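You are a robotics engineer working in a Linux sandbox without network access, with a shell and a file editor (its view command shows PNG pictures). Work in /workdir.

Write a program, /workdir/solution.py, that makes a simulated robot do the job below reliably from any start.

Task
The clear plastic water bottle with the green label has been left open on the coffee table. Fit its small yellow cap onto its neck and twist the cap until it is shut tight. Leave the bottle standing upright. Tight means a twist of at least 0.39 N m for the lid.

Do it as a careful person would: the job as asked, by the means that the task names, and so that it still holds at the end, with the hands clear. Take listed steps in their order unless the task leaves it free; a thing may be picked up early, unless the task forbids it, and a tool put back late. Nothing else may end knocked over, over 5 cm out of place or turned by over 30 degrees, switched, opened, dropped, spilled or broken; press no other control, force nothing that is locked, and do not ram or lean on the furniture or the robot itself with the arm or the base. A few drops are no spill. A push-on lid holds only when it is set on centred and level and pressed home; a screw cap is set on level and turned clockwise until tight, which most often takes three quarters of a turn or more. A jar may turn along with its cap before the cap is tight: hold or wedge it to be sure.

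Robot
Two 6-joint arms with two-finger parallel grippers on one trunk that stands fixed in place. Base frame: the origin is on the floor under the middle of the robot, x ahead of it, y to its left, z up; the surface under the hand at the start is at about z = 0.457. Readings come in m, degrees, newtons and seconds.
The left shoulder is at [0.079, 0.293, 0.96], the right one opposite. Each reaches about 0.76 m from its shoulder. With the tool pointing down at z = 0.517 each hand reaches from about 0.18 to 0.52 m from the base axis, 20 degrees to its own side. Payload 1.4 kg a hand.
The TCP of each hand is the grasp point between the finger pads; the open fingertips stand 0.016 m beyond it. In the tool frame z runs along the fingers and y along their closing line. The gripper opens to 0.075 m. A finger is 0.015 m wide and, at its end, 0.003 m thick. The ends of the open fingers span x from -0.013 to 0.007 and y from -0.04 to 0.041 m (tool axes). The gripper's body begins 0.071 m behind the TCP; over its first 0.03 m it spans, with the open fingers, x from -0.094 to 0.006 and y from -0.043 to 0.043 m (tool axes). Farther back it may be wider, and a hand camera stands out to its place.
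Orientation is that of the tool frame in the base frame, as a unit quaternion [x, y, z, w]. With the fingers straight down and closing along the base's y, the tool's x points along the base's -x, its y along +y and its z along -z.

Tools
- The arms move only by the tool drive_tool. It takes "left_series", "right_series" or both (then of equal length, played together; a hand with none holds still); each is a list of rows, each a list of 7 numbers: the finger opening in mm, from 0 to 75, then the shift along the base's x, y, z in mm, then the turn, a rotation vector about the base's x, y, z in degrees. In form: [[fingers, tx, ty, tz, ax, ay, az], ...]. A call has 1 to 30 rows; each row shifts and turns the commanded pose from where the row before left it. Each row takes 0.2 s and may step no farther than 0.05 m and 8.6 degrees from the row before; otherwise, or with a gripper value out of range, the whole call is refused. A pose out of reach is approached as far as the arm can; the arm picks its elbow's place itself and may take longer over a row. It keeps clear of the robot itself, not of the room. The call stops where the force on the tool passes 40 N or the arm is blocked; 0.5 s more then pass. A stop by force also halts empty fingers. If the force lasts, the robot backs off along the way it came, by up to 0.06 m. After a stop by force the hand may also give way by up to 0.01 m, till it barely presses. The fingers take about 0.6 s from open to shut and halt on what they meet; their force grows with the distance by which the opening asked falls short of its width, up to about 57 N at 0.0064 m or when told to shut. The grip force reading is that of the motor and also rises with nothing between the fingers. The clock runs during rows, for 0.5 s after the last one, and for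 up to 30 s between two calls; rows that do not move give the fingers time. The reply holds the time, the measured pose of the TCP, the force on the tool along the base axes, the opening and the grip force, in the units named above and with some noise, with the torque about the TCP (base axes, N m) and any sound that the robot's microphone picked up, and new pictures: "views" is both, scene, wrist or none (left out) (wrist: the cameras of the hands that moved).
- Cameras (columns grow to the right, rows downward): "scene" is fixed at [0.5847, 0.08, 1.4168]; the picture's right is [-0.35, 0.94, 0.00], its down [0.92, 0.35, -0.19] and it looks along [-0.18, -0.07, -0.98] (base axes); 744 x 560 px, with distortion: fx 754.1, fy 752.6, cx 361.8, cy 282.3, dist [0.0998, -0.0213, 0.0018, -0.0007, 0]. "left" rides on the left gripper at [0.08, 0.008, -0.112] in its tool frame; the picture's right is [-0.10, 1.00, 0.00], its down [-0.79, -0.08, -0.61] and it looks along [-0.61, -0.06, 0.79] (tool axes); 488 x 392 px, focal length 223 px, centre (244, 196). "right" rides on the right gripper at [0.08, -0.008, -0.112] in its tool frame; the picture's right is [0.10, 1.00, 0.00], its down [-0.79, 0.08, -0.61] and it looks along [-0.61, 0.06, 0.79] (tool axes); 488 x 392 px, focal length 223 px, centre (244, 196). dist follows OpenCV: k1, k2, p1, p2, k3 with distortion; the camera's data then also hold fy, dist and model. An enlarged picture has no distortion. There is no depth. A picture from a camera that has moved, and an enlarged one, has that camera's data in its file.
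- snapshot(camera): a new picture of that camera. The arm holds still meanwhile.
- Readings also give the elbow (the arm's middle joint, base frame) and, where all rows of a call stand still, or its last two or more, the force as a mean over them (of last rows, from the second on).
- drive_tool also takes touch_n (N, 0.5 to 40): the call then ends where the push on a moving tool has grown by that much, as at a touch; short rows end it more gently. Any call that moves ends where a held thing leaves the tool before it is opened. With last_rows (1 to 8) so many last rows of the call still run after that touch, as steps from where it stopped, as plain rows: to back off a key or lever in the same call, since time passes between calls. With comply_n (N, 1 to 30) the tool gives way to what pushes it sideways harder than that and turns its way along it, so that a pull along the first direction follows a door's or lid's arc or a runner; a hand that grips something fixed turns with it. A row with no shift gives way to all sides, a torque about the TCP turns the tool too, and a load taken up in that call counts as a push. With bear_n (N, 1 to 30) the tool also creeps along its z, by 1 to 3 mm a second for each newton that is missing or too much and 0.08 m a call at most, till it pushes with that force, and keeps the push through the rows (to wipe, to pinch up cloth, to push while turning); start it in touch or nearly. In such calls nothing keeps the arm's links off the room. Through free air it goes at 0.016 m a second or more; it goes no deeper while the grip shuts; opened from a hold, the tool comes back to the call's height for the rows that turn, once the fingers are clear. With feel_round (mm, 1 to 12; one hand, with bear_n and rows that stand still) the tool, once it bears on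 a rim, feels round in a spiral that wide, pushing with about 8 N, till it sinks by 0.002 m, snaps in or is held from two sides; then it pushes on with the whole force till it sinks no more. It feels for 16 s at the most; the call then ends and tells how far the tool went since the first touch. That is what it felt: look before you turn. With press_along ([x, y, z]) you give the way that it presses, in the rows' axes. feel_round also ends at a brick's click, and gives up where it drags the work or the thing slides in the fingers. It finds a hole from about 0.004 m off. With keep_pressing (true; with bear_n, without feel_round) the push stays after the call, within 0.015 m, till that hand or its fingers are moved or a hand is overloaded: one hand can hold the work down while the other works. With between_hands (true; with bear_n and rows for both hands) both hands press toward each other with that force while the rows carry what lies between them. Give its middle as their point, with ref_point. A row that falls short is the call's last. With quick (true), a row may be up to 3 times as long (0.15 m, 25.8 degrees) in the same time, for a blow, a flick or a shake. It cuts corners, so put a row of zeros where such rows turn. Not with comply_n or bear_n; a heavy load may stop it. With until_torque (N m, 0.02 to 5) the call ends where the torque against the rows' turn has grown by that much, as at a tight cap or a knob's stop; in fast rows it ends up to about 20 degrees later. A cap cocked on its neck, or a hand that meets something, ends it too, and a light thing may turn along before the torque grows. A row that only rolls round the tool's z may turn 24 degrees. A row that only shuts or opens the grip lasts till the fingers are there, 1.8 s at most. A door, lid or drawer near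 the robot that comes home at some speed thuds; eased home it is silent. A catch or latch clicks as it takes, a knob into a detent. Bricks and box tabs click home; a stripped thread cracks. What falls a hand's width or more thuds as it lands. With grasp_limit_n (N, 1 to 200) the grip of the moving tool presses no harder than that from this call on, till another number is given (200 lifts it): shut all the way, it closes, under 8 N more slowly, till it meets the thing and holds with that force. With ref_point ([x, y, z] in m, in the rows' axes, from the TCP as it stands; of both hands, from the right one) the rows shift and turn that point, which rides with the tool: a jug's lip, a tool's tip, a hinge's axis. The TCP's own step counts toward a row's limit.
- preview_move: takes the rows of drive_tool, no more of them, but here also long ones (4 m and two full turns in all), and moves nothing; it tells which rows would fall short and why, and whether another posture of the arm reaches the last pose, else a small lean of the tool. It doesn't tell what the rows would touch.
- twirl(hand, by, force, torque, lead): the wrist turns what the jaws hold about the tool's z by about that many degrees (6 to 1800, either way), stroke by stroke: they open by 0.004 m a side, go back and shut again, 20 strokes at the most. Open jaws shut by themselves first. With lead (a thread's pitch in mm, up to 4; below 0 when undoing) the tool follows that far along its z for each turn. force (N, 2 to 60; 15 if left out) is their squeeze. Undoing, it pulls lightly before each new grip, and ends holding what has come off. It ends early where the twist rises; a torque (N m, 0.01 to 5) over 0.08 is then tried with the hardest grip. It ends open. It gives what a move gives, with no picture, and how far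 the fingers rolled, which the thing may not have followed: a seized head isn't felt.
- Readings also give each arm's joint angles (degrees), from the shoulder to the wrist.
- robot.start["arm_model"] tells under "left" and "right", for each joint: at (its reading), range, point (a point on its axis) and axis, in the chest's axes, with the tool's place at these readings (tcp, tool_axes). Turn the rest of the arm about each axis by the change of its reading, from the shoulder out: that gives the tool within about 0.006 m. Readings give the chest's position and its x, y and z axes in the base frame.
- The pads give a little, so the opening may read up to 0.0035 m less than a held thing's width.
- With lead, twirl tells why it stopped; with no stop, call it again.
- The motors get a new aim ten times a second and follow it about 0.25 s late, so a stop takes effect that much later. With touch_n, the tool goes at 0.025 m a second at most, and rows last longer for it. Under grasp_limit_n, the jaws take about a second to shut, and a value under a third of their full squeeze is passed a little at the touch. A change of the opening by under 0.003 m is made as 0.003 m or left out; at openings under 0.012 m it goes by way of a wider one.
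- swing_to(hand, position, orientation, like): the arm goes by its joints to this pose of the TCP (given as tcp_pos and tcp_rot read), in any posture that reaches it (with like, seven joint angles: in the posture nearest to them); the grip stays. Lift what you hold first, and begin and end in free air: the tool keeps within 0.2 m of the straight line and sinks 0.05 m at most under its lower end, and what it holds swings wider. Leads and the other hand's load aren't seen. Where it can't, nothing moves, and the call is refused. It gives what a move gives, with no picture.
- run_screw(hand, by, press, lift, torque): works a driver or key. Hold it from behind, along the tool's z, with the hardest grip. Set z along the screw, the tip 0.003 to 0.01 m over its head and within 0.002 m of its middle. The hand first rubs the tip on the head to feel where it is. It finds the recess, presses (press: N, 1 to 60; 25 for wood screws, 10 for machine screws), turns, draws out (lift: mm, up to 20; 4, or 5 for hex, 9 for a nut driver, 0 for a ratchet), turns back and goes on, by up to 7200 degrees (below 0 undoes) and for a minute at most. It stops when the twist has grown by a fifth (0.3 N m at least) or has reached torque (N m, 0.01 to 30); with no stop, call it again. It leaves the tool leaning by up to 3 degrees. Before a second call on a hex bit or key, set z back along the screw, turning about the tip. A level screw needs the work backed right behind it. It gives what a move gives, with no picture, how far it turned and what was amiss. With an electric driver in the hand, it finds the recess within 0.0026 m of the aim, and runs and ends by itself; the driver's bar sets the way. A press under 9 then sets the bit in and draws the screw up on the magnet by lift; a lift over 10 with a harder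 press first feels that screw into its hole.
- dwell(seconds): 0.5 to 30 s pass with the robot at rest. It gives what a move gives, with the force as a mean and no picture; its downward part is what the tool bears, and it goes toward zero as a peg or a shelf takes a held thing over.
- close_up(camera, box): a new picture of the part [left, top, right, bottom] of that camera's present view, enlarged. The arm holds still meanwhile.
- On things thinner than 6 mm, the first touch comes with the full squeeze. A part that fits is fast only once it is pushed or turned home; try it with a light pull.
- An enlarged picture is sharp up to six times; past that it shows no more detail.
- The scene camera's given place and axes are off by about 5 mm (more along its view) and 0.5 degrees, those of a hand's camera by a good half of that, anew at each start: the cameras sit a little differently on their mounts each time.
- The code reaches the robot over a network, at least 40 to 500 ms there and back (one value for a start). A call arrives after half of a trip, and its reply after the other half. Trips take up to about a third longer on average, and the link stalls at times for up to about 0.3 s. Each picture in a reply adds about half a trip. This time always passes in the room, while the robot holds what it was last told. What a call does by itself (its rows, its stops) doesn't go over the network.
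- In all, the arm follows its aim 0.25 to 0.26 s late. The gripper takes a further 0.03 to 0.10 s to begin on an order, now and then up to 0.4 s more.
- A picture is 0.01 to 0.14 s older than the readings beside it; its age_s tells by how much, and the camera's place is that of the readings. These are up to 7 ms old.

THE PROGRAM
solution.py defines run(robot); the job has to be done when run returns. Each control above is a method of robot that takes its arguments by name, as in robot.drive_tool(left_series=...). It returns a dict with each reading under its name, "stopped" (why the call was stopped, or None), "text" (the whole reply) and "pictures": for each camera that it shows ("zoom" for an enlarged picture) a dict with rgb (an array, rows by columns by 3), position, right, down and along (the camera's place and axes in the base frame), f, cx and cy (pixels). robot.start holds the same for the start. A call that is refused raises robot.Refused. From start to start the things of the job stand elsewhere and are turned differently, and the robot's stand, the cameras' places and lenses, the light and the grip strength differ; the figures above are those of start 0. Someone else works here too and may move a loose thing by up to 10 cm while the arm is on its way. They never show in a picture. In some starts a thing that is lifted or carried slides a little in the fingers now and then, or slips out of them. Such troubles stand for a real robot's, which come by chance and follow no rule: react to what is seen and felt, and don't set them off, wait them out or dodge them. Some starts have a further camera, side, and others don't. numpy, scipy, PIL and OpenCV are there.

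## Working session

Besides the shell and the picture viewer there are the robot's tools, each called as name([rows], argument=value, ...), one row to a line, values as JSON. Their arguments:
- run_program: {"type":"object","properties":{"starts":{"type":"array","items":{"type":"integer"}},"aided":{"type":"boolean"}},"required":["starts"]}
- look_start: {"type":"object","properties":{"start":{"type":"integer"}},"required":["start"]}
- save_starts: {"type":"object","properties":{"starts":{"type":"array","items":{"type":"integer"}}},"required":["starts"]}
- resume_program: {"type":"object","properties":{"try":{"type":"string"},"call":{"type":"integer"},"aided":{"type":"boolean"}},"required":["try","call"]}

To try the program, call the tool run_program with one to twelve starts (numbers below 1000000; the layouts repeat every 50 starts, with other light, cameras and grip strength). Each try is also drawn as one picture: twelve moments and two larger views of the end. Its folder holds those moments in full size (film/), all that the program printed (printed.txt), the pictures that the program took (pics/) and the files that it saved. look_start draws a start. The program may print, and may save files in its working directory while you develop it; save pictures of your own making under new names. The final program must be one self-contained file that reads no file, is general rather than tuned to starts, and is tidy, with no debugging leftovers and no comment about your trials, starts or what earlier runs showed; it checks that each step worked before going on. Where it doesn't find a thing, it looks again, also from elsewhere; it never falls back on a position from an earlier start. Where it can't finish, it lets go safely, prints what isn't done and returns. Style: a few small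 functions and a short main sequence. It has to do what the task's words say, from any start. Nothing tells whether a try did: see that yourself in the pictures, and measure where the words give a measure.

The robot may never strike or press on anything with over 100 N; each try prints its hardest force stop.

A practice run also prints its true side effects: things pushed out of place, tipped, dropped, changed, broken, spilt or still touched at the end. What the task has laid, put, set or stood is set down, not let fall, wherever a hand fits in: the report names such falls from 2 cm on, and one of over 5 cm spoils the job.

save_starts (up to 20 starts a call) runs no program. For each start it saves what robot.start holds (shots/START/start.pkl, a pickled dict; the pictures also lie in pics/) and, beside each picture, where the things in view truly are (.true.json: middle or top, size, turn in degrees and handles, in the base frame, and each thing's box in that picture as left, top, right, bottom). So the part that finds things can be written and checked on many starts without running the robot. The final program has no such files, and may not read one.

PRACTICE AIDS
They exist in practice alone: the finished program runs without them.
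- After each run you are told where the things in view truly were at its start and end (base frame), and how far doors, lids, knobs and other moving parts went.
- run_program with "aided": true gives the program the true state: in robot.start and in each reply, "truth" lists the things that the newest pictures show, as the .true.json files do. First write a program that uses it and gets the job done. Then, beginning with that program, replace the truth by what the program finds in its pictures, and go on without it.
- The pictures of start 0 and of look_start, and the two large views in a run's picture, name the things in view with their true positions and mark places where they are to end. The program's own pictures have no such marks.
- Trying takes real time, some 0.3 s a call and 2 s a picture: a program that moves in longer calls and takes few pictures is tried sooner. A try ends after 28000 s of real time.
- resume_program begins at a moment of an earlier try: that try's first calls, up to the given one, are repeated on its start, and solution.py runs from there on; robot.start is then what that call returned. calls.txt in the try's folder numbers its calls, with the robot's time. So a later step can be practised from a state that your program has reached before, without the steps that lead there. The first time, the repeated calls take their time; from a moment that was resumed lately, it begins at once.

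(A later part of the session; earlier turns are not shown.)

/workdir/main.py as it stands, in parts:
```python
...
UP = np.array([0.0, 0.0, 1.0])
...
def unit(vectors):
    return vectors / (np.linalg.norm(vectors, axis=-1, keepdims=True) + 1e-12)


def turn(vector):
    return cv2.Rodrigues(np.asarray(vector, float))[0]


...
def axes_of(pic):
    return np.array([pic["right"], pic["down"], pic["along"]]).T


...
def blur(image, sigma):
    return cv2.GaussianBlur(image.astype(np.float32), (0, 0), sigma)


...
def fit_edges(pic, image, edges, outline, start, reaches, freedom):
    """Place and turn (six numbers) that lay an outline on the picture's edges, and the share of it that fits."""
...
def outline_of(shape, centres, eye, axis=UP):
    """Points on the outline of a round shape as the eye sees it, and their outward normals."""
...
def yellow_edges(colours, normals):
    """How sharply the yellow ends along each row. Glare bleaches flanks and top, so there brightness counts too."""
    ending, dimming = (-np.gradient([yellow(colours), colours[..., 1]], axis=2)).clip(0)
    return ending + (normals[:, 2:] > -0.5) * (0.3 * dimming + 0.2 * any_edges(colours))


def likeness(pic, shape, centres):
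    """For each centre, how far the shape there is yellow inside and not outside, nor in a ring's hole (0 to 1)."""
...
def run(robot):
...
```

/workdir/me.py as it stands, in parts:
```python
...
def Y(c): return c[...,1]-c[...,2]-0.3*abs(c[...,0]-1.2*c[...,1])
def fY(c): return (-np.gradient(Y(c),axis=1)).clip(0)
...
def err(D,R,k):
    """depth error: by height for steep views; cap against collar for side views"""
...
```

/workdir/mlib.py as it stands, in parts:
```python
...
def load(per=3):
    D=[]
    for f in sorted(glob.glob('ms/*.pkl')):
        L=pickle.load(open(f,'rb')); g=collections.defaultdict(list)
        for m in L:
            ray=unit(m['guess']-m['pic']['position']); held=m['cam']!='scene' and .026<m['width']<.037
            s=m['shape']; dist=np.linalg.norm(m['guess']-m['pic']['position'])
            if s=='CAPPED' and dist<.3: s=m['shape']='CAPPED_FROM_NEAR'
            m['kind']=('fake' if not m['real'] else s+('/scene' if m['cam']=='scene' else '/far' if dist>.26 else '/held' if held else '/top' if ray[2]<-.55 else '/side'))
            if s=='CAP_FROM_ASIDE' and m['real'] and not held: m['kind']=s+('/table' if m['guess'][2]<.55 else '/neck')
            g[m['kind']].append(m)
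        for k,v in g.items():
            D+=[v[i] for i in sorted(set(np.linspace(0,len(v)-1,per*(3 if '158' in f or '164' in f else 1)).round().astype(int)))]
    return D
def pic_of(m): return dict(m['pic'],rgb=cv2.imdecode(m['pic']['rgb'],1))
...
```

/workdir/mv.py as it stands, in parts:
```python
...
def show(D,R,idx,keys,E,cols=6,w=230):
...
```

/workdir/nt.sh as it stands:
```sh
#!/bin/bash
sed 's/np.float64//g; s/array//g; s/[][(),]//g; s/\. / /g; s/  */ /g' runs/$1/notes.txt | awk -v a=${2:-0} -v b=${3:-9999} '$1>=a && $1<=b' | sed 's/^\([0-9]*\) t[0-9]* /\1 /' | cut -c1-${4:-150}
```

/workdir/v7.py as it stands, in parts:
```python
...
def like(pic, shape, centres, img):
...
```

run_program(starts=[401,402,404,405,407,409,410,411,412,413,415,416], aided=true)

```text
start 401: the program ran to its end; ended at 177 s after 121 calls; force stops 0; side effects: none; picture: runs/044_start401/film.png
truly, at the start (base frame, m): water bottle middle [0.479, 0.114, 0.563], turned -88.0 degrees; cologne pump middle [0.416, 0.333, 0.621], slid to -0.0 (shut 0.0, open 0.014); lemon cologne bottle middle [0.424, 0.325, 0.526], turned -135.0 degrees; lid middle [0.552, -0.014, 0.463], turned -135.0 degrees; television remote channel three key middle [0.624, 0.202, 0.477], slid to -0.0 (shut 0.0, open 0.003); television remote channel one key middle [0.641, 0.219, 0.477], slid to -0.0 (shut 0.0, open 0.003); television remote channel four key middle [0.641, 0.185, 0.477], slid to -0.0 (shut 0.0, open 0.003); turkish delight middle [0.576, 0.434, 0.478], turned -103.0 degrees; turkish delight middle [0.554, 0.455, 0.478], turned -119.0 degrees; television remote softer key middle [0.662, 0.24, 0.477], slid to -0.0 (shut 0.0, open 0.003); television remote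 channel two key middle [0.658, 0.202, 0.477], slid to -0.0 (shut 0.0, open 0.003); turkish delight middle [0.533, 0.477, 0.478], turned -135.0 degrees; television remote last channel key middle [0.679, 0.223, 0.477], slid to -0.0 (shut 0.0, open 0.003)
truly, at the end (base frame, m): water bottle middle [0.477, 0.116, 0.563], turned -102.0 degrees; cologne pump middle [0.416, 0.333, 0.621], slid to -0.0 (shut 0.0, open 0.014); lid middle [0.477, 0.116, 0.667], turned -37.0 degrees; lemon cologne bottle middle [0.424, 0.325, 0.526], turned -135.0 degrees; backgammon checker middle [0.188, 0.369, 0.469], turned -135.0 degrees; backgammon checker middle [0.163, 0.344, 0.469], turned -135.0 degrees; die middle [0.237, 0.52, 0.471], turned -80.0 degrees
truly, parts that move: cologne pump slides from 0 (shut) to 14 (open) mm: -0 at the start, -0 to -0 on the way, -0 at the end; television remote channel three key slides from 0 (shut) to 3 (open) mm: -0 at the start, -0 to -0 on the way, -0 at the end; television remote channel one key slides from 0 (shut) to 3 (open) mm: -0 at the start, -0 to -0 on the way, -0 at the end; television remote channel four key slides from 0 (shut) to 3 (open) mm: -0 at the start, -0 to -0 on the way, -0 at the end; television remote softer key slides from 0 (shut) to 3 (open) mm: -0 at the start, -0 to -0 on the way, -0 at the end; television remote channel two key slides from 0 (shut) to 3 (open) mm: -0 at the start, -0 to -0 on the way, -0 at the end; television remote last channel key slides from 0 (shut) to 3 (open) mm: -0 at the start, -0 to -0 on the way, -0 at the end; air conditioner remote power key slides from 0 (shut) to 3 (open) mm: -0 at the start, -0 to -0 on the way, -0 at the end

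start 402: the program ran to its end; ended at 230 s after 132 calls; force stops 0; side effects: none; picture: runs/044_start402/film.png
truly, at the start (base frame, m): water bottle middle [0.503, 0.125, 0.563], turned -108.0 degrees; cologne pump middle [0.381, 0.298, 0.621], slid to -0.0 (shut 0.0, open 0.014); lemon cologne bottle middle [0.389, 0.29, 0.526], turned -135.0 degrees; television remote channel three key middle [0.588, 0.167, 0.477], slid to -0.0 (shut 0.0, open 0.003); television remote channel one key middle [0.605, 0.184, 0.477], slid to -0.0 (shut 0.0, open 0.003); television remote channel four key middle [0.605, 0.15, 0.477], slid to -0.0 (shut 0.0, open 0.003); television remote channel two key middle [0.622, 0.167, 0.477], slid to -0.0 (shut 0.0, open 0.003); television remote softer key middle [0.626, 0.205, 0.477], slid to -0.0 (shut 0.0, open 0.003); television remote last channel key middle [0.643, 0.188, 0.477], slid to -0.0 (shut 0.0, open 0.003); turkish delight middle [0.54, 0.399, 0.478], turned -103.0 degrees
truly, at the end (base frame, m): water bottle middle [0.502, 0.124, 0.563], turned -115.0 degrees; cologne pump middle [0.381, 0.298, 0.621], slid to -0.0 (shut 0.0, open 0.014); lid middle [0.502, 0.124, 0.667], turned -30.0 degrees; lemon cologne bottle middle [0.389, 0.29, 0.526], turned -135.0 degrees; turkish delight middle [0.498, 0.441, 0.478], turned -135.0 degrees; backgammon checker middle [0.153, 0.334, 0.469], turned -135.0 degrees; turkish delight middle [0.519, 0.42, 0.478], turned -119.0 degrees; die middle [0.202, 0.484, 0.471], turned -80.0 degrees; turkish delight middle [0.54, 0.399, 0.478], turned -103.0 degrees; backgammon checker middle [0.128, 0.309, 0.469], turned -135.0 degrees; turkish delight middle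 [0.52, 0.464, 0.478], turned -127.0 degrees; turkish delight middle [0.541, 0.443, 0.478], turned -111.0 degrees
truly, parts that move: cologne pump slides from 0 (shut) to 14 (open) mm: -0 at the start, -0 to -0 on the way, -0 at the end; television remote channel three key slides from 0 (shut) to 3 (open) mm: -0 at the start, -0 to -0 on the way, -0 at the end; television remote channel one key slides from 0 (shut) to 3 (open) mm: -0 at the start, -0 to -0 on the way, -0 at the end; television remote channel four key slides from 0 (shut) to 3 (open) mm: -0 at the start, -0 to -0 on the way, -0 at the end; television remote channel two key slides from 0 (shut) to 3 (open) mm: -0 at the start, -0 to -0 on the way, -0 at the end; television remote softer key slides from 0 (shut) to 3 (open) mm: -0 at the start, -0 to -0 on the way, -0 at the end; television remote last channel key slides from 0 (shut) to 3 (open) mm: -0 at the start, -0 to -0 on the way, -0 at the end; air conditioner remote power key slides from 0 (shut) to 3 (open) mm: -0 at the start, -0 to -0 on the way, -0 at the end

start 404: the program ran to its end; ended at 194 s after 120 calls; force stops 0; side effects: none; picture: runs/044_start404/film.png
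truly, at the start (base frame, m): water bottle middle [0.452, 0.05, 0.563], turned 114.0 degrees; cologne pump middle [0.416, 0.333, 0.621], slid to -0.0 (shut 0.0, open 0.014); lemon cologne bottle middle [0.424, 0.325, 0.526], turned -135.0 degrees
truly, at the end (base frame, m): water bottle middle [0.453, 0.051, 0.563], turned 112.0 degrees; cologne pump middle [0.416, 0.333, 0.621], slid to -0.0 (shut 0.0, open 0.014); lemon cologne bottle middle [0.424, 0.325, 0.526], turned -135.0 degrees; lid middle [0.453, 0.051, 0.667], turned -43.0 degrees; backgammon checker middle [0.188, 0.369, 0.469], turned -135.0 degrees; backgammon checker middle [0.163, 0.344, 0.469], turned -135.0 degrees; die middle [0.237, 0.52, 0.471], turned -80.0 degrees
truly, parts that move: cologne pump slides from 0 (shut) to 14 (open) mm: -0 at the start, -0 to -0 on the way, -0 at the end; television remote channel four key slides from 0 (shut) to 3 (open) mm: -0 at the start, -0 to -0 on the way, -0 at the end; air conditioner remote power key slides from 0 (shut) to 3 (open) mm: -0 at the start, -0 to -0 on the way, -0 at the end; television remote channel three key slides from 0 (shut) to 3 (open) mm: -0 at the start, -0 to -0 on the way, -0 at the end; television remote channel two key slides from 0 (shut) to 3 (open) mm: -0 at the start, -0 to -0 on the way, -0 at the end; television remote channel one key slides from 0 (shut) to 3 (open) mm: -0 at the start, -0 to -0 on the way, -0 at the end; television remote last channel key slides from 0 (shut) to 3 (open) mm: -0 at the start, -0 to -0 on the way, -0 at the end; air conditioner remote warmer key slides from 0 (shut) to 3 (open) mm: -0 at the start, -0 to -0 on the way, -0 at the end

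start 405: the program ran to its end; ended at 240 s after 136 calls; force stops 0; side effects: none; picture: runs/044_start405/film.png
truly, at the start (base frame, m): water bottle middle [0.576, 0.066, 0.563], turned 155.0 degrees; cologne pump middle [0.381, 0.298, 0.621], slid to -0.0 (shut 0.0, open 0.014); lemon cologne bottle middle [0.389, 0.29, 0.526], turned -135.0 degrees
truly, at the end (base frame, m): water bottle middle [0.559, 0.071, 0.563], turned 154.0 degrees; cologne pump middle [0.381, 0.298, 0.621], slid to -0.0 (shut 0.0, open 0.014); lemon cologne bottle middle [0.389, 0.29, 0.526], turned -135.0 degrees; lid middle [0.559, 0.071, 0.667], turned -32.0 degrees; turkish delight middle [0.498, 0.441, 0.478], turned -135.0 degrees; backgammon checker middle [0.153, 0.334, 0.469], turned -135.0 degrees; turkish delight middle [0.519, 0.42, 0.478], turned -119.0 degrees; turkish delight middle [0.54, 0.399, 0.478], turned -103.0 degrees; backgammon checker middle [0.128, 0.309, 0.469], turned -135.0 degrees; turkish delight middle [0.52, 0.464, 0.478], turned -127.0 degrees; turkish delight middle [0.541, 0.443, 0.478], turned -111.0 degrees
truly, parts that move: cologne pump slides from 0 (shut) to 14 (open) mm: -0 at the start, -0 to -0 on the way, -0 at the end; television remote channel four key slides from 0 (shut) to 3 (open) mm: -0 at the start, -0 to -0 on the way, -0 at the end; television remote channel three key slides from 0 (shut) to 3 (open) mm: -0 at the start, -0 to -0 on the way, -0 at the end; television remote channel two key slides from 0 (shut) to 3 (open) mm: -0 at the start, -0 to -0 on the way, -0 at the end; television remote channel one key slides from 0 (shut) to 3 (open) mm: -0 at the start, -0 to -0 on the way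, -0 at the end; air conditioner remote power key slides from 0 (shut) to 3 (open) mm: -0 at the start, -0 to -0 on the way, -0 at the end; television remote last channel key slides from 0 (shut) to 3 (open) mm: -0 at the start, -0 to -0 on the way, -0 at the end; television remote softer key slides from 0 (shut) to 3 (open) mm: -0 at the start, -0 to -0 on the way, -0 at the end

start 407: the program ran to its end; ended at 195 s after 117 calls; force stops 0; side effects: none; picture: runs/044_start407/film.png
truly, at the start (base frame, m): water bottle middle [0.484, 0.142, 0.563], turned 76.0 degrees; cologne pump middle [0.416, 0.333, 0.621], slid to -0.0 (shut 0.0, open 0.014); lemon cologne bottle middle [0.424, 0.325, 0.526], turned -135.0 degrees; lid middle [0.552, -0.014, 0.463], turned -135.0 degrees
truly, at the end (base frame, m): water bottle middle [0.484, 0.144, 0.563], turned 74.0 degrees; cologne pump middle [0.416, 0.333, 0.621], slid to -0.0 (shut 0.0, open 0.014); lid middle [0.484, 0.144, 0.667], turned -33.0 degrees; lemon cologne bottle middle [0.424, 0.325, 0.526], turned -135.0 degrees; backgammon checker middle [0.188, 0.369, 0.469], turned -135.0 degrees; backgammon checker middle [0.163, 0.344, 0.469], turned -135.0 degrees; die middle [0.237, 0.52, 0.471], turned -80.0 degrees
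truly, parts that move: cologne pump slides from 0 (shut) to 14 (open) mm: -0 at the start, -0 to -0 on the way, -0 at the end; television remote channel three key slides from 0 (shut) to 3 (open) mm: -0 at the start, -0 to -0 on the way, -0 at the end; television remote channel four key slides from 0 (shut) to 3 (open) mm: -0 at the start, -0 to -0 on the way, -0 at the end; television remote channel one key slides from 0 (shut) to 3 (open) mm: -0 at the start, -0 to -0 on the way, -0 at the end; television remote channel two key slides from 0 (shut) to 3 (open) mm: -0 at the start, -0 to -0 on the way, -0 at the end; air conditioner remote power key slides from 0 (shut) to 3 (open) mm: -0 at the start, -0 to -0 on the way, -0 at the end; television remote last channel key slides from 0 (shut) to 3 (open) mm: -0 at the start, -0 to -0 on the way, -0 at the end; air conditioner remote warmer key slides from 0 (shut) to 3 (open) mm: -0 at the start, -0 to -0 on the way, -0 at the end

start 409: the program ran to its end; ended at 246 s after 194 calls; force stops 0; side effects: none; picture: runs/044_start409/film.png
truly, at the start (base frame, m): water bottle middle [0.325, 0.035, 0.563], turned -75.0 degrees; cologne pump middle [0.381, 0.369, 0.621], slid to -0.0 (shut 0.0, open 0.014); lemon cologne bottle middle [0.389, 0.361, 0.526], turned -135.0 degrees; lid middle [0.516, 0.021, 0.463], turned -135.0 degrees
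truly, at the end (base frame, m): water bottle middle [0.325, 0.035, 0.563], turned -76.0 degrees; cologne pump middle [0.381, 0.369, 0.621], slid to -0.0 (shut 0.0, open 0.014); lemon cologne bottle middle [0.389, 0.361, 0.526], turned -135.0 degrees; lid middle [0.325, 0.035, 0.667], turned -9.0 degrees; backgammon checker middle [0.153, 0.405, 0.469], turned -135.0 degrees; backgammon checker middle [0.128, 0.38, 0.469], turned -135.0 degrees
truly, parts that move: cologne pump slides from 0 (shut) to 14 (open) mm: -0 at the start, -0 to -0 on the way, -0 at the end; television remote channel four key slides from 0 (shut) to 3 (open) mm: -0 at the start, -0 to -0 on the way, -0 at the end; television remote channel three key slides from 0 (shut) to 3 (open) mm: -0 at the start, -0 to -0 on the way, -0 at the end; air conditioner remote power key slides from 0 (shut) to 3 (open) mm: -0 at the start, -0 to -0 on the way, -0 at the end; television remote channel two key slides from 0 (shut) to 3 (open) mm: -0 at the start, -0 to -0 on the way, -0 at the end; television remote channel one key slides from 0 (shut) to 3 (open) mm: -0 at the start, -0 to -0 on the way, -0 at the end; television remote last channel key slides from 0 (shut) to 3 (open) mm: -0 at the start, -0 to -0 on the way, -0 at the end; air conditioner remote warmer key slides from 0 (shut) to 3 (open) mm: -0 at the start, -0 to -0 on the way, -0 at the end
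close_bottle: the cap does not get over the bottle's mouth

start 410: the program ran to its end; ended at 187 s after 121 calls; force stops 0; side effects: none; picture: runs/044_start410/film.png
truly, at the start (base frame, m): water bottle middle [0.417, 0.004, 0.563], turned -178.0 degrees; cologne pump middle [0.345, 0.263, 0.621], slid to -0.0 (shut 0.0, open 0.014); lemon cologne bottle middle [0.354, 0.255, 0.526], turned -135.0 degrees; television remote channel three key middle [0.553, 0.132, 0.477], slid to -0.0 (shut 0.0, open 0.003); television remote channel one key middle [0.57, 0.148, 0.477], slid to -0.0 (shut 0.0, open 0.003); television remote channel four key middle [0.57, 0.115, 0.477], slid to -0.0 (shut 0.0, open 0.003); television remote channel two key middle [0.587, 0.132, 0.477], slid to -0.0 (shut 0.0, open 0.003); television remote softer key middle [0.591, 0.17, 0.477], slid to -0.0 (shut 0.0, open 0.003); television remote last channel key middle [0.608, 0.153, 0.477], slid to -0.0 (shut 0.0, open 0.003); television remote louder key middle [0.614, 0.192, 0.477], slid to -0.0 (shut 0.0, open 0.003); television remote middle [0.608, 0.17, 0.466], turned -45.0 degrees; television remote next channel key middle [0.631, 0.175, 0.477], slid to -0.0 (shut 0.0, open 0.003); lid middle [0.481, -0.085, 0.463], turned -135.0 degrees; turkish delight middle [0.505, 0.363, 0.478], turned -103.0 degrees; television remote mute key middle [0.637, 0.199, 0.477], slid to -0.0 (shut 0.0, open 0.003); turkish delight middle [0.484, 0.385, 0.478], turned -119.0 degrees
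truly, at the end (base frame, m): water bottle middle [0.419, 0.004, 0.563], turned -178.0 degrees; cologne pump middle [0.345, 0.263, 0.621], slid to -0.0 (shut 0.0, open 0.014); lemon cologne bottle middle [0.354, 0.255, 0.526], turned -135.0 degrees; lid middle [0.419, 0.004, 0.667], turned -25.0 degrees; turkish delight middle [0.462, 0.406, 0.478], turned -135.0 degrees; turkish delight middle [0.484, 0.385, 0.478], turned -119.0 degrees; turkish delight middle [0.505, 0.363, 0.478], turned -103.0 degrees; turkish delight middle [0.485, 0.429, 0.478], turned -127.0 degrees; turkish delight middle [0.506, 0.407, 0.478], turned -111.0 degrees; meze plate middle [0.495, 0.396, 0.47], turned -135.0 degrees; turkish delight middle [0.528, 0.386, 0.478], turned -96.0 degrees; backgammon checker middle [0.338, 0.519, 0.469], turned -135.0 degrees; backgammon checker middle [0.363, 0.544, 0.469], turned -135.0 degrees
truly, parts that move: cologne pump slides from 0 (shut) to 14 (open) mm: -0 at the start, -0 to -0 on the way, -0 at the end; television remote channel three key slides from 0 (shut) to 3 (open) mm: -0 at the start, -0 to -0 on the way, -0 at the end; television remote channel one key slides from 0 (shut) to 3 (open) mm: -0 at the start, -0 to -0 on the way, -0 at the end; television remote channel four key slides from 0 (shut) to 3 (open) mm: -0 at the start, -0 to -0 on the way, -0 at the end; television remote channel two key slides from 0 (shut) to 3 (open) mm: -0 at the start, -0 to -0 on the way, -0 at the end; television remote softer key slides from 0 (shut) to 3 (open) mm: -0 at the start, -0 to -0 on the way, -0 at the end; television remote last channel key slides from 0 (shut) to 3 (open) mm: -0 at the start, -0 to -0 on the way, -0 at the end;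 television remote louder key slides from 0 (shut) to 3 (open) mm: -0 at the start, -0 to -0 on the way, -0 at the end

start 411: the program ran to its end; ended at 218 s after 135 calls; force stops 0; side effects: none; picture: runs/044_start411/film.png
truly, at the start (base frame, m): water bottle middle [0.358, 0.024, 0.563], turned 38.0 degrees; cologne pump middle [0.345, 0.333, 0.621], slid to -0.0 (shut 0.0, open 0.014); lemon cologne bottle middle [0.354, 0.325, 0.526], turned -135.0 degrees
truly, at the end (base frame, m): water bottle middle [0.373, 0.028, 0.563], turned 38.0 degrees; cologne pump middle [0.345, 0.333, 0.621], slid to -0.0 (shut 0.0, open 0.014); lemon cologne bottle middle [0.354, 0.325, 0.526], turned -135.0 degrees; lid middle [0.373, 0.028, 0.667], turned -38.0 degrees; turkish delight middle [0.484, 0.455, 0.478], turned -119.0 degrees; turkish delight middle [0.462, 0.477, 0.478], turned -135.0 degrees; turkish delight middle [0.505, 0.434, 0.478], turned -103.0 degrees; turkish delight middle [0.506, 0.478, 0.478], turned -111.0 degrees; turkish delight middle [0.485, 0.499, 0.478], turned -127.0 degrees; meze plate middle [0.495, 0.467, 0.47], turned -135.0 degrees; turkish delight middle [0.528, 0.457, 0.478], turned -96.0 degrees; backgammon checker middle [0.118, 0.369, 0.469], turned -135.0 degrees
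truly, parts that move: cologne pump slides from 0 (shut) to 14 (open) mm: -0 at the start, -0 to -0 on the way, -0 at the end; television remote channel four key slides from 0 (shut) to 3 (open) mm: -0 at the start, -0 to -0 on the way, -0 at the end; air conditioner remote power key slides from 0 (shut) to 3 (open) mm: -0 at the start, -0 to -0 on the way, -0 at the end; television remote channel three key slides from 0 (shut) to 3 (open) mm: -0 at the start, -0 to -0 on the way, -0 at the end; television remote channel two key slides from 0 (shut) to 3 (open) mm: -0 at the start, -0 to -0 on the way, -0 at the end; television remote channel one key slides from 0 (shut) to 3 (open) mm: -0 at the start, -0 to -0 on the way, -0 at the end; television remote last channel key slides from 0 (shut) to 3 (open) mm: -0 at the start, -0 to -0 on the way, -0 at the end; air conditioner remote warmer key slides from 0 (shut) to 3 (open) mm: -0 at the start, -0 to -0 on the way, -0 at the end

start 412: the program ran to its end; ended at 224 s after 130 calls; force stops 0; side effects: none; picture: runs/044_start412/film.png
truly, at the start (base frame, m): water bottle middle [0.398, 0.197, 0.563], turned 124.0 degrees; cologne pump middle [0.68, 0.241, 0.621], slid to -0.0 (shut 0.0, open 0.014); lid middle [0.53, -0.1, 0.463], turned 180.0 degrees
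truly, at the end (base frame, m): water bottle middle [0.398, 0.198, 0.563], turned 116.0 degrees; lid middle [0.398, 0.198, 0.667], turned -59.0 degrees; cologne pump middle [0.68, 0.241, 0.621], slid to -0.0 (shut 0.0, open 0.014); backgammon checker middle [0.509, 0.428, 0.469], turned 180.0 degrees
truly, parts that move: cologne pump slides from 0 (shut) to 14 (open) mm: -0 at the start, -0 to -0 on the way, -0 at the end; air conditioner remote power key slides from 0 (shut) to 3 (open) mm: -0 at the start, -0 to -0 on the way, -0 at the end; television remote channel four key slides from 0 (shut) to 3 (open) mm: -0 at the start, -0 to -0 on the way, -0 at the end; television remote channel three key slides from 0 (shut) to 3 (open) mm: -0 at the start, -0 to -0 on the way, -0 at the end; television remote channel two key slides from 0 (shut) to 3 (open) mm: -0 at the start, -0 to -0 on the way, -0 at the end; television remote channel one key slides from 0 (shut) to 3 (open) mm: -0 at the start, -0 to -0 on the way, -0 at the end; air conditioner remote warmer key slides from 0 (shut) to 3 (open) mm: -0 at the start, -0 to -0 on the way, -0 at the end; air conditioner remote cooler key slides from 0 (shut) to 3 (open) mm: -0 at the start, -0 to -0 on the way, -0 at the end

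start 413: the program ran to its end; ended at 194 s after 132 calls; force stops 0; side effects: none; picture: runs/044_start413/film.png
truly, at the start (base frame, m): water bottle middle [0.391, 0.12, 0.563], turned -134.0 degrees; cologne pump middle [0.63, 0.191, 0.621], slid to -0.0 (shut 0.0, open 0.014); lemon cologne bottle middle [0.63, 0.18, 0.526], turned 180.0 degrees; backgammon checker middle [0.459, 0.378, 0.469], turned 180.0 degrees; backgammon checker middle [0.494, 0.378, 0.469], turned 180.0 degrees
truly, at the end (base frame, m): water bottle middle [0.396, 0.116, 0.563], turned -146.0 degrees; lid middle [0.396, 0.116, 0.667], turned -62.0 degrees; cologne pump middle [0.63, 0.191, 0.621], slid to -0.0 (shut 0.0, open 0.014); backgammon checker middle [0.459, 0.378, 0.469], turned 180.0 degrees; backgammon checker middle [0.494, 0.378, 0.469], turned 180.0 degrees
truly, parts that move: cologne pump slides from 0 (shut) to 14 (open) mm: -0 at the start, -0 to -0 on the way, -0 at the end; air conditioner remote power key slides from 0 (shut) to 3 (open) mm: -0 at the start, -0 to -0 on the way, -0 at the end; television remote channel four key slides from 0 (shut) to 3 (open) mm: -0 at the start, -0 to -0 on the way, -0 at the end; television remote channel three key slides from 0 (shut) to 3 (open) mm: -0 at the start, -0 to -0 on the way, -0 at the end; television remote channel two key slides from 0 (shut) to 3 (open) mm: -0 at the start, -0 to -0 on the way, -0 at the end; television remote channel one key slides from 0 (shut) to 3 (open) mm: -0 at the start, -0 to -0 on the way, -0 at the end; air conditioner remote warmer key slides from 0 (shut) to 3 (open) mm: -0 at the start, -0 to -0 on the way, -0 at the end; air conditioner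 remote cooler key slides from 0 (shut) to 3 (open) mm: -0 at the start, -0 to -0 on the way, -0 at the end

start 415: the program ran to its end; ended at 191 s after 140 calls; force stops 0; side effects: none; picture: runs/044_start415/film.png
truly, at the start (base frame, m): water bottle middle [0.317, 0.058, 0.563], turned 83.0 degrees; cologne pump middle [0.345, 0.333, 0.621], slid to -0.0 (shut 0.0, open 0.014); lemon cologne bottle middle [0.354, 0.325, 0.526], turned -135.0 degrees; lid middle [0.481, -0.014, 0.463], turned -135.0 degrees; television remote channel three key middle [0.553, 0.202, 0.477], slid to -0.0 (shut 0.0, open 0.003); television remote channel one key middle [0.57, 0.219, 0.477], slid to -0.0 (shut 0.0, open 0.003); television remote channel four key middle [0.57, 0.185, 0.477], slid to -0.0 (shut 0.0, open 0.003); television remote softer key middle [0.591, 0.24, 0.477], slid to -0.0 (shut 0.0, open 0.003); television remote channel two key middle [0.587, 0.202, 0.477], slid to -0.0 (shut 0.0, open 0.003); television remote last channel key middle [0.608, 0.223, 0.477], slid to -0.0 (shut 0.0, open 0.003); turkish delight middle [0.505, 0.434, 0.478], turned -103.0 degrees; television remote louder key middle [0.614, 0.263, 0.477], slid to -0.0 (shut 0.0, open 0.003); turkish delight middle [0.484, 0.455, 0.478], turned -119.0 degrees; television remote middle [0.608, 0.24, 0.466], turned -45.0 degrees; television remote next channel key middle [0.631, 0.246, 0.477], slid to -0.0 (shut 0.0, open 0.003); turkish delight middle [0.462, 0.477, 0.478], turned -135.0 degrees
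truly, at the end (base frame, m): water bottle middle [0.318, 0.057, 0.563], turned 83.0 degrees; cologne pump middle [0.345, 0.333, 0.621], slid to -0.0 (shut 0.0, open 0.014); lid middle [0.318, 0.057, 0.667], turned -6.0 degrees; lemon cologne bottle middle [0.354, 0.325, 0.526], turned -135.0 degrees; turkish delight middle [0.462, 0.477, 0.478], turned -135.0 degrees; turkish delight middle [0.484, 0.455, 0.478], turned -119.0 degrees; turkish delight middle [0.505, 0.434, 0.478], turned -103.0 degrees; turkish delight middle [0.506, 0.478, 0.478], turned -111.0 degrees; meze plate middle [0.495, 0.467, 0.47], turned -135.0 degrees
truly, parts that move: cologne pump slides from 0 (shut) to 14 (open) mm: -0 at the start, -0 to -0 on the way, -0 at the end; television remote channel three key slides from 0 (shut) to 3 (open) mm: -0 at the start, -0 to -0 on the way, -0 at the end; television remote channel one key slides from 0 (shut) to 3 (open) mm: -0 at the start, -0 to -0 on the way, -0 at the end; television remote channel four key slides from 0 (shut) to 3 (open) mm: -0 at the start, -0 to -0 on the way, -0 at the end; television remote softer key slides from 0 (shut) to 3 (open) mm: -0 at the start, -0 to -0 on the way, -0 at the end; television remote channel two key slides from 0 (shut) to 3 (open) mm: -0 at the start, -0 to -0 on the way, -0 at the end; television remote last channel key slides from 0 (shut) to 3 (open) mm: -0 at the start, -0 to -0 on the way, -0 at the end; television remote louder key slides from 0 (shut) to 3 (open) mm: -0 at the start, -0 to -0 on the way, -0 at the end

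start 416: the program ran to its end; ended at 204 s after 143 calls; force stops 0; side effects: none; picture: runs/044_start416/film.png
truly, at the start (base frame, m): water bottle middle [0.332, -0.018, 0.563], turned 172.0 degrees; cologne pump middle [0.381, 0.298, 0.621], slid to -0.0 (shut 0.0, open 0.014); lemon cologne bottle middle [0.389, 0.29, 0.526], turned -135.0 degrees
truly, at the end (base frame, m): water bottle middle [0.345, -0.01, 0.563], turned 170.0 degrees; cologne pump middle [0.381, 0.298, 0.621], slid to -0.0 (shut 0.0, open 0.014); lemon cologne bottle middle [0.389, 0.29, 0.526], turned -135.0 degrees; lid middle [0.345, -0.01, 0.667], turned -10.0 degrees; backgammon checker middle [0.153, 0.334, 0.469], turned -135.0 degrees; turkish delight middle [0.498, 0.441, 0.478], turned -135.0 degrees; turkish delight middle [0.519, 0.42, 0.478], turned -119.0 degrees; backgammon checker middle [0.128, 0.309, 0.469], turned -135.0 degrees; die middle [0.202, 0.484, 0.471], turned -80.0 degrees; turkish delight middle [0.54, 0.399, 0.478], turned -103.0 degrees; turkish delight middle [0.52, 0.464, 0.478], turned -127.0 degrees; turkish delight middle [0.541, 0.443, 0.478], turned -111.0 degrees
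truly, parts that move: cologne pump slides from 0 (shut) to 14 (open) mm: -0 at the start, -0 to -0 on the way, -0 at the end; television remote channel four key slides from 0 (shut) to 3 (open) mm: -0 at the start, -0 to -0 on the way, -0 at the end; television remote channel three key slides from 0 (shut) to 3 (open) mm: -0 at the start, -0 to -0 on the way, -0 at the end; air conditioner remote power key slides from 0 (shut) to 3 (open) mm: -0 at the start, -0 to -0 on the way, -0 at the end; television remote channel two key slides from 0 (shut) to 3 (open) mm: -0 at the start, -0 to -0 on the way, -0 at the end; television remote channel one key slides from 0 (shut) to 3 (open) mm: -0 at the start, -0 to -0 on the way, -0 at the end; television remote softer key slides from 0 (shut) to 3 (open) mm: -0 at the start, -0 to -0 on the way, -0 at the end; air conditioner remote warmer key slides from 0 (shut) to 3 (open) mm: -0 at the start, -0 to -0 on the way, -0 at the end
```

```bash
cd /workdir; python3 sm.py 044 330; grep -c FAIL runs/044*/notes.txt | grep -v ':0'; ./nt.sh 043_start208 5 11 200; echo; ./nt.sh 044_start409 20 70 190
```

```text
401: [t176 477 116 667 t0 t0 turned 263] SU4 PI11 SE21 hT CH41 HO42 MA56 TI57 WF13:.10/.15 WT12:.60/.68 WT2:.62/.68 WI109 WI119
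402: [t229 502 124 667 t0 t0 turned 262] SU4 PI11 SE21 hT CH43 HO44 MA55 TI59 WF9:.02/-.01 WF9:-.03/-.04 WT8:.53/.64 WT2:.56/.58 WI120 WI130
404: [t194 453 51 667 t0 t0 turned 262] SU4 PI11 SE21 hT CH41 HO42 MA51 TI52 WF13:.09/.12 WT14:.57/.66 WT2:.49/.71 WI108 WI118
405: [t239 559 71 667 t0 t0 turned 262] SU4 PI11 SE21 hT CH45 HO46 MA60 c(274 20 16 110) CARRY TI71 WF13:.05/.08 WT11:.47/.65 WT2:.54/.62 PU121 CARRY WI126 WI134
407: [t195 484 144 667 t0 t0 turned 264] SU4 PI11 SE21 hT CH39 HO40 MA51 TI52 WF13:.14/.09 WT12:.60/.73 WT2:.60/.68 WI105 WI115
409: [t246 325 35 667 t0 t0 turned 263] SU4 PI11 SE21 hF !79 the cap does not get over the bottle's mouth! WI79 SU81 SE98 hT CH119 HO120 MA129 TI130 WF13:.10/.08 WT12:.55/.64 WT2:.57/.65 WI181 WI192
410: [t186 419 4 667 t0 t0 turned 264] SU4 PI11 SE21 hT CH41 HO42 MA51 TI52 WF13:.07/.04 WT14:.54/.67 WT2:.53/.74 WI109 WI119
411: [t218 373 28 667 t0 t0 turned 263] SU4 PI11 SE21 hT CH43 HO44 MA53 c(21.5 20 -3 110) CARRY TI64 WF13:.10/.04 WT12:.53/.68 WT2:.57/.73 PU120 CARRY WI125 WI133
412: [t224 398 198 667 t0 t0 turned 264] SU4 PI17 SE28 hT CH54 HO55 MA66 TI67 WF13:.07/.17 WT12:.57/.66 WT3:.63/.62 WI118 WI128
413: [t194 396 116 667 t0 t0 turned 263] SU4 PI23 SE33 hT CH55 HO56 MA66 TI67 WF13:.10/.12 WT13:.56/.64 WT2:.59/.67 WI120 WI130
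415: [t191 318 57 667 t0 t0 turned 265] SU4 PI17 SE28 hT CH50 HO51 MA62 TI66 WF9:.05/-.04 WF9:.05/-.00 WT9:.62/.69 WT2:.49/.69 WI126 WI138
416: [t204 345 -10 667 t0 t0 turned 265] SU4 PI11 SE21 hT CH45 HO46 c(3.3 92.2 72 0.6) MA62 c(264 0 51.6 130) CARRY TI74 WF12:.15/.03 WT14:.55/.60 WT3:.62/.60 T:can't take that pose from this posture 0.0@125 PU126 CARRY WI131 WI141
runs/044_start409/notes.txt:9
runs/044_start412/notes.txt:3
runs/044_start413/notes.txt:6
runs/044_start415/notes.txt:2
6 measure bottle ok 280.9 4.3 662.4 d 1.4 -1.2 5.4 lean -0 -0 q0.84 l0.70 | lid 516 -49 463 y-135 t0 bot 287 3 563 y47 t0
7 measure cap ok 515.9 -50.7 434.5 d 6.9 -3.7 -29 lean -0 -0 q0.88 l1.00 | lid 516 -49 463 y-135 t0 bot 287 3 563 y47 t0
8 TEXT "right hand out of reach approached as far as the arm can: row 12 row 12: the arm would meet the robot's body; short by 0.006 m and 0.0 degrees"
9 fingers -0.6 0.1 0.1 q0.76
9 grain -18.4 13.5 -15.1 -0.8 -2.4 -1.4 sd 1.1 1.2 0.8
10 measure bottle ok 283.9 7.1 651.6 d 1.4 3.1 -5.4 lean 0 -0 q0.85 l0.85 | lid 516 -49 463 y-135 t0 bot 287 3 563 y47 t0
11 measure cap ok 517.5 -42.8 452.5 d 7 1.2 -11 lean 0 0 q0.78 l0.99 | lid 516 -49 463 y-135 t0 bot 287 3 563 y47 t0
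11 PICK_CAP | lid 516 -49 463 y-135 t0 bot 287 3 563 y47 t0

20 grip 0 20 right 528.9 14.5 464.3 lag 4.6 2.2 5.4 F -2.1 -1.8 5.1 w 0.0307 16.7
21 nudge -12.4 -8.4 30 right 505.1 -2.2 478.8 lag -6.2 -6 -9.9 F 4.8 2.8 -7.8 w 0.0307 17.1
21 SET_CAP_ON | lid 493 3 478 y-135 t2 bot 325 35 563 y-75 t0
22 nudge 0 0 268.2 right 511.2 2.9 751.3 lag 0.8 -0.2 -5.4 F 6.2 3.9 -3.6 w 0.0307 17.2
25 choose right 1.5 65.445
27 grain 0.5 -2.6 4.1 -0.6 0.5 0.3 sd 1 0.8 0.8
28 measure bottle ok 331.6 30.4 653.4 d 1.2 3.5 -3.6 lean 0 -0 q0.80 l0.87 | lid 321 23 741 y-104 t1 bot 325 35 563 y-75 t0
31 rel -2.7 1.9 35.3 L -9.2 4.5 T -2.2 2.3 38.0 t8/0 N -1.0 -1.2 1.3 lag 1.4 ld 3.2 -0.0 1.2 q 58 83
34 rel 1.9 -0.1 39.7 L 7.6 -20.4 T 0.0 0.0 39.0 t22/0 N -1.2 -0.3 1.8 lag 1.8 ld 5.3 0.2 0.8 q 88 85
37 rel 4.7 -1.8 37.2 L 0.4 -8.2 T -3.7 -1.5 40.0 t9/0 N -7.9 1.7 3.6 lag 2.0 ld 4.3 0.4 0.3 q 79 74
39 rel 6.6 -1.5 30.3 L -0.4 -7.4 T -4.6 -1.9 34.0 t8/0 N -9.3 1.9 3.2 lag 0.6 ld 4.2 0.3 -0.3 q 72 66
41 rel 6.3 -1.4 26.1 L 0.1 -8.1 T -5.0 -0.9 29.0 t9/0 N -6.1 1.5 1.7 lag 1.5 ld 4.1 0.5 -0.3 q 80 59
43 rel -4.9 -0.6 28.9 L -0.7 -7.4 T -6.3 -0.4 29.0 t9/0 N 8.4 -0.7 -3.2 lag 3.4 ld 3.9 0.6 -0.3 q 77 77
45 rel -6.1 0.6 26.4 L -1.6 -6.9 T -9.8 0.3 27.0 t9/0 N 6.2 -1.5 -2.6 lag 3.2 ld 3.9 0.8 -0.2 q 69 74
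47 rel -11.8 2.3 19.1 L -0.1 -7.2 T -13.8 2.0 19.0 t9/0 N 5.7 -0.7 -1.8 lag 1.2 ld 3.9 0.7 -0.0 q 87 86
47 happ 16.7
49 rel -10.7 1.9 18.7 L 0.0 -7.3 T -12.5 1.4 18.0 t9/0 N 5.7 -0.9 -1.8 lag 2.8 ld 3.7 0.6 -0.2 q 88 86
49 happ 16.5
51 rel -10.2 1.5 18.5 L -0.3 -8.3 T -9.8 0.3 18.0 t9/2 N 10.5 -2.2 -0.9 lag 5.3 ld 3.7 0.5 -0.2 q 85 77
51 happ 16.5
53 rel -9.6 1.2 18.1 L -0.4 -8.4 T -7.6 0.1 18.0 t10/2 N 12.7 -3.3 -0.5 lag 7.4 ld 3.4 0.8 -0.1 q 81 73
53 happ 16.3
55 rel -4.2 -1.1 19.3 L 0.0 -9.4 T -2.4 -2.1 18.0 t10/1 N 10.2 -1.4 -1.2 lag 9.6 ld 3.5 0.6 -0.4 q 77 88
55 happ 18.4
55 hook False -1 0.5 0 
56 nudge 0 0 30 right 328.9 25.4 695.6 lag -1.2 -0.1 -2.4 F 1.6 1.0 -1.7 w 0.0307 16.8
59 rel -10.1 -1.3 40.4 L -0.6 -7.5 T -10.3 -1.4 40.0 t8/0 N 7.3 0.8 -2.5 lag 0.4 ld 3.5 0.6 -0.5 q 82 85
61 rel -8.6 -2.0 36.2 L -0.3 -7.3 T -7.7 -2.4 35.0 t8/0 N 4.0 0.4 -1.4 lag 1.0 ld 3.6 0.7 -0.6 q 82 83
63 rel 15.9 -1.8 23.1 L -0.4 -7.9 T -5.9 -1.5 30.0 t8/0 N -21.8 0.6 7.6 lag 0.5 ld 3.7 0.6 -0.6 q 81 53
65 rel 5.5 -1.2 21.6 L -0.7 -6.4 T -7.2 -1.0 25.0 t8/0 N -9.4 0.7 3.0 lag 0.8 ld 3.6 0.7 -0.6 q 76 66
67 rel 5.4 -1.5 22.5 L -1.0 -6.2 T -5.9 -1.6 25.0 t8/0 N -5.4 -0.6 1.6 lag 1.3 ld 3.7 0.6 -0.7 q 78 66
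69 rel 5.4 0.3 20.1 L -0.5 -6.7 T -12.5 0.9 24.0 t8/0 N -5.3 -1.4 1.4 lag 0.4 ld 3.9 0.7 -0.4 q 87 59
```

```bash
cd /workdir; (python3 ms.py 0 > ms0.txt & python3 ms.py 1 > ms1.txt; wait); cat ms0.txt ms1.txt | tr '\n' ';'
cat > mm.py <<'EOF'
from mg import *
from mv import show
L=[m for m in pickle.load(open('ms/044_start409.pkl','rb')) if m['shape']=='COLLAR_FROM_ASIDE']
G=np.mgrid[-10:11, -10:11].reshape(2, -1).T / 1000; r=np.linalg.norm(G,axis=1)
for m in L:
    pic=pic_of(m); c=m['guess']+G@axes_of(pic).T[:2]; s=likeness(pic,getattr(M,m['shape']),c)-10*r; m['start']=c[s>s.max()-.03].mean(0)
R=run(L,{'Y':lambda c,n:fY(c),'N':yellow_edges})
d={k:np.array([1000*np.linalg.norm(x[0][:3]-m['pic']['position']) for x,m in zip(R[k],L)]) for k in R}
print([m['n'] for m in L]); print(d['Y'].round()); print(d['N'].round()); print([int(100*x[1]) for x in R['Y']]); print([int(100*x[1]) for x in R['N']])
show(L,R,[2,3,4,5,7,13,14,15],['Y','N'],d['N']-d['Y'],cols=4,w=340)
EOF
python3 mm.py
```

```text
042_start158 140 142 29;043_start200 143 145 31;043_start206 159 161 27;043_start214 123 125 29;043_start225 139 141 31;043_start264 124 126 31;044_start402 131 133 30;044_start405 135 137 31;044_start409 193 195 85;044_start411 134 136 29;044_start413 131 133 35;044_start416 142 144 29;043_start164 126 128 31;043_start203 165 167 34;043_start208 142 144 27;043_start220 152 154 37;043_start258 138 140 31;044_start401 120 122 27;044_start404 119 121 27;044_start407 116 118 25;044_start410 120 122 27;044_start412 129 131 36;044_start415 139 141 31;[31, 34, 37, 39, 41, 43, 45, 47, 49, 51, 53, 55, 59, 61, 63, 65, 67, 69, 71, 73, 75, 77, 79, 107, 109, 111, 113, 115, 117, 120]
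[153. 142. 146. 143. 153. 153. 156. 158. 157. 155. 156. 150. 162. 159. 142. 146. 154. 145. 148. 149. 150. 149. 151. 153. 152. 152. 150. 137. 146. 154.]
[153. 142. 146. 143. 142. 153. 153. 157. 156. 155. 155. 149. 162. 159. 132. 141. 142. 141. 144. 145. 148. 147. 150. 152. 151. 152. 150. 135. 145. 154.]
[83, 88, 74, 79, 83, 85, 83, 80, 83, 76, 73, 83, 83, 85, 64, 68, 83, 64, 63, 63, 68, 61, 62, 86, 84, 83, 83, 66, 87, 88]
[83, 85, 74, 66, 59, 77, 74, 86, 86, 77, 73, 88, 85, 83, 51, 66, 66, 59, 50, 55, 60, 61, 62, 84, 81, 83, 83, 69, 86, 87]
```

View /workdir/m.png

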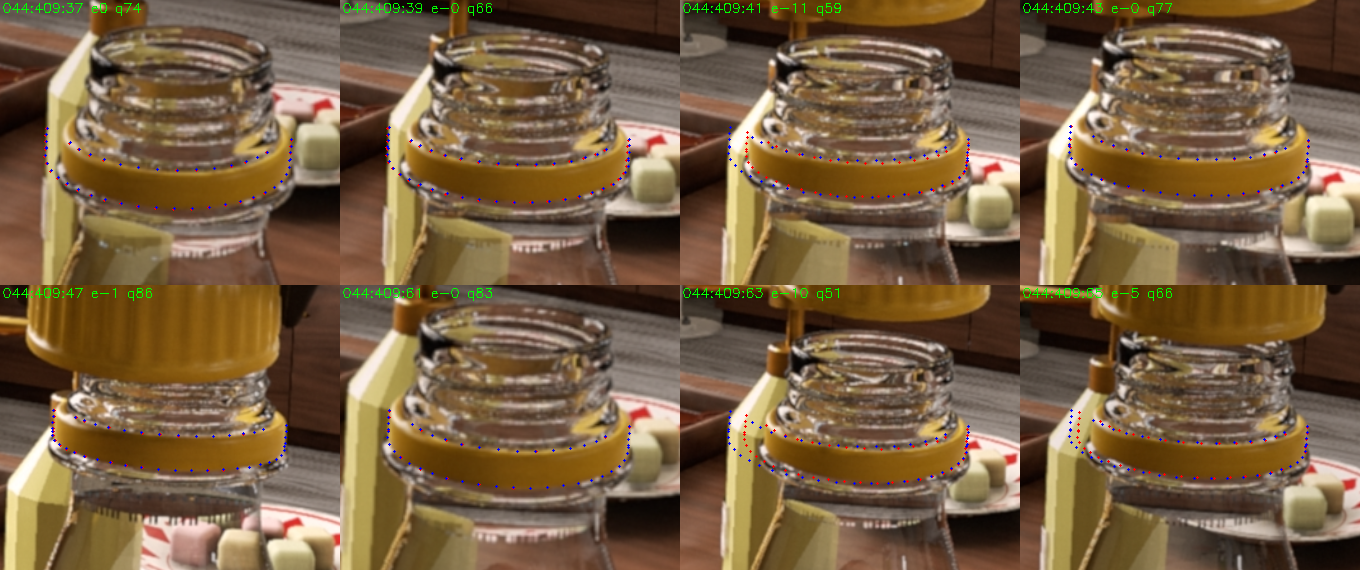

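```bash
cd /workdir; sed -i "s/per\*(3 if '158' in f or '164' in f else 1)/per*(10 if '409' in f else 3 if '158' in f or '164' in f else 1)/" mlib.py
cat > mn.py <<'EOF'
from me import *
D=load()
G=np.mgrid[-10:11, -10:11].reshape(2, -1).T / 1000; r=np.linalg.norm(G,axis=1)
for m in D:
    if m['shape']=='CAP_FROM_ASIDE' and m['guess'][2]>.557: m['leaning']=True
    pic=pic_of(m); c=m['guess']+G@axes_of(pic).T[:2]; s=likeness(pic,getattr(M,m['shape']),c); m['like']=s.max(); s=s-10*r; m['start']=c[s>s.max()-.03].mean(0)
pickle.dump(D,open('md.pkl','wb'))
EOF
cat > mo.py <<'EOF'
from me import *
D=pickle.load(open('md.pkl','rb'))
W=[.003,.003,.002,.0015,.001,.001]; N=[.0012,.0012,.001,.001,.001]; N2=[.001]*5
V={'W':(yellow_edges,W),'N':(yellow_edges,N),'YW':(lambda c,n:fY(c),W),'GN':(any_edges,N)}
R={k:[] for k in V}
for m in D:
    pic=pic_of(m); im=blur(pic['rgb'],.8); sh=getattr(M,m['shape']); px=np.linalg.norm(m['guess']-pic['position'])/pic['f']
    for k,(f,rs) in V.items():
        R[k].append(fit_edges(pic,im,f,lambda p:outline_of(sh,p[:3],pic['position'],turn(p[3:])@UP),np.r_[m['start'],0,0,0],np.maximum(rs,3*px),[.02]*3+[.2 if m['leaning'] else 1e-6]*3))
pickle.dump(R,open('mr.pkl','wb'))
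EOF
cat > mp.py <<'EOF'
from me import *
D=pickle.load(open('md.pkl','rb')); R=pickle.load(open('mr.pkl','rb'))
for ks in (('W','N'),('W','YW'),('W','N','YW')): R['|'.join(ks)]=[max(x,key=lambda r:r[1]) for x in zip(*[R[k] for k in ks])]
K=np.array([m['kind'] for m in D]); n409=np.array(['409' in m['run'] for m in D]); like=np.array([m['like'] for m in D])
E={k:err(D,R,k) for k in R}; Q={k:np.array([r[1] for r in R[k]]) for k in R}
print(' '*27,*['%-15s'%k for k in R])
for name,s,lim in (('held409',(K=='CAP_FROM_ASIDE/held')&n409,4),('held',(K=='CAP_FROM_ASIDE/held')&~n409,4),('neck',K=='CAP_FROM_ASIDE/neck',4),('near',K=='CAPPED_FROM_NEAR/top',9),('below',K=='CAPPED_FROM_BELOW/far',15),('collar',K=='COLLAR/held',10),('capside',K=='CAP/top',10)):
    print('%-22s%4d'%(name,s.sum()),*['%3d bad %2d rej '%((abs(E[k][s]-np.nanmedian(E['W'][s])*(lim>4))>lim).sum(),(Q[k][s]<.5).sum()) for k in R])
s=K=='fake'; print('fake pass',*[((Q[k][s]>.5)&(like[s]>.4)).sum() for k in R])
EOF
time python3 mn.py; time python3 mo.py; python3 mp.py
```

```text
                            W               N               YW              GN              W|N             W|YW            W|N|YW         
held409                 29  13 bad  0 rej    9 bad  1 rej   12 bad  0 rej   14 bad  1 rej    9 bad  0 rej   11 bad  0 rej    8 bad  0 rej 
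held                   223   4 bad  0 rej    4 bad  2 rej   18 bad  1 rej   21 bad  3 rej    4 bad  0 rej    8 bad  0 rej    7 bad  0 rej 
neck                    69   0 bad  0 rej    2 bad  0 rej    2 bad  0 rej   10 bad  0 rej    0 bad  0 rej    1 bad  0 rej    0 bad  0 rej 
near                   222   6 bad  0 rej    6 bad  0 rej   33 bad 11 rej    6 bad  0 rej    6 bad  0 rej    6 bad  0 rej    6 bad  0 rej 
below                   83   4 bad  0 rej    3 bad  0 rej   11 bad  1 rej    6 bad  0 rej    3 bad  0 rej    4 bad  0 rej    3 bad  0 rej 
collar                  71   2 bad  0 rej    2 bad  0 rej    2 bad  0 rej    3 bad 20 rej    2 bad  0 rej    2 bad  0 rej    2 bad  0 rej 
capside                 37   0 bad  0 rej    0 bad  0 rej    0 bad  0 rej    0 bad  0 rej    0 bad  0 rej    0 bad  0 rej    0 bad  0 rej 
fake pass 42 39 42 40 42 44 44
real	0m22.510s
user	0m20.593s
sys	0m1.803s

real	0m51.709s
user	0m50.970s
sys	0m0.920s
```

```bash
cd /workdir; cat > mq.py <<'EOF'
from me import *
from mv import show
L=[m for m in pickle.load(open('ms/044_start409.pkl','rb')) if m['shape']=='COLLAR_FROM_ASIDE' and m['n']<80]
G=np.mgrid[-10:11, -10:11].reshape(2, -1).T / 1000; r=np.linalg.norm(G,axis=1)
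g=L[1]['old'][:3]
W=[.003,.003,.002,.0015,.001,.001]; N=[.0012,.0012,.001,.001,.001]
def pur(c): return Y(c)/(c[...,1]+30)
def fP(c): return (-np.gradient(pur(c),axis=1)).clip(0)*(np.median(c[:,0,1])+30)
V={'W':(yellow_edges,W),'N':(yellow_edges,N),'YW':(lambda c,n:fY(c),W),'PW':(lambda c,n:fP(c),W),'P+W':(lambda c,n:fP(c)+yellow_edges(c,n),W)}
R={k:[] for k in V}
for m in L:
    pic=pic_of(m); sh=getattr(M,m['shape']); c=g+G@axes_of(pic).T[:2]; s=likeness(pic,sh,c)-10*r; m['start']=c[s>s.max()-.03].mean(0); im=blur(pic['rgb'],.8)
    for k,(f,rs) in V.items():
        R[k].append(fit_edges(pic,im,f,lambda p:outline_of(sh,p[:3],pic['position'],turn(p[3:])@UP),np.r_[m['start'],0,0,0],rs,[.02]*3+[1e-6]*3))
print('    ',*['%6d'%m['n'] for m in L])
for k in R: print('%-4s'%k,*['%3d/%2d'%(1000*(x[0][:3]-g)@unit(g-m['pic']['position']),100*x[1]) for x,m in zip(R[k],L)])
show(L,R,[8,10,14,15,17,18,20,22],['W','PW'],np.zeros(len(L)),cols=4,w=340)
EOF
python3 mq.py
```

```text
         31     34     37     39     41     43     45     47     49     51     53     55     59     61     63     65     67     69     71     73     75     77     79
W      1/82   0/85  -7/73  -9/67 -10/54   0/69  -1/75   0/86   0/86   4/77   6/73   4/88   2/85   2/83 -11/48 -11/66 -10/66 -16/63   1/86   1/87   0/87   0/84   0/80
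N      1/82   0/85  -7/74  -9/69   0/78   1/80   0/79   0/87   0/86   4/77   6/73   4/88   2/85   2/83   2/80   0/83   1/86   0/83   1/86   1/86   0/87   0/83   0/80
YW     1/83   0/88  -8/74  -9/78   1/83   0/85   0/83   0/80   1/83   4/76   7/73   4/82   2/82   2/85 -10/64  -6/68   1/83 -12/64   1/81   1/81   1/84   0/85   0/85
PW     1/80  -2/84   0/77   4/82   3/84   2/85   0/88   0/80   0/87   4/78   7/80   3/87   4/67   5/75   3/78   2/84   1/85   2/82   2/83   2/81   3/79   2/81   2/79
P+W    1/87   0/91  -8/73  -9/70   1/87   1/88   0/85   0/87   0/89   4/83   7/83   4/89   2/85   2/90   2/84  -5/66   1/86   1/84   1/89   1/87   1/90   0/88   0/88
```

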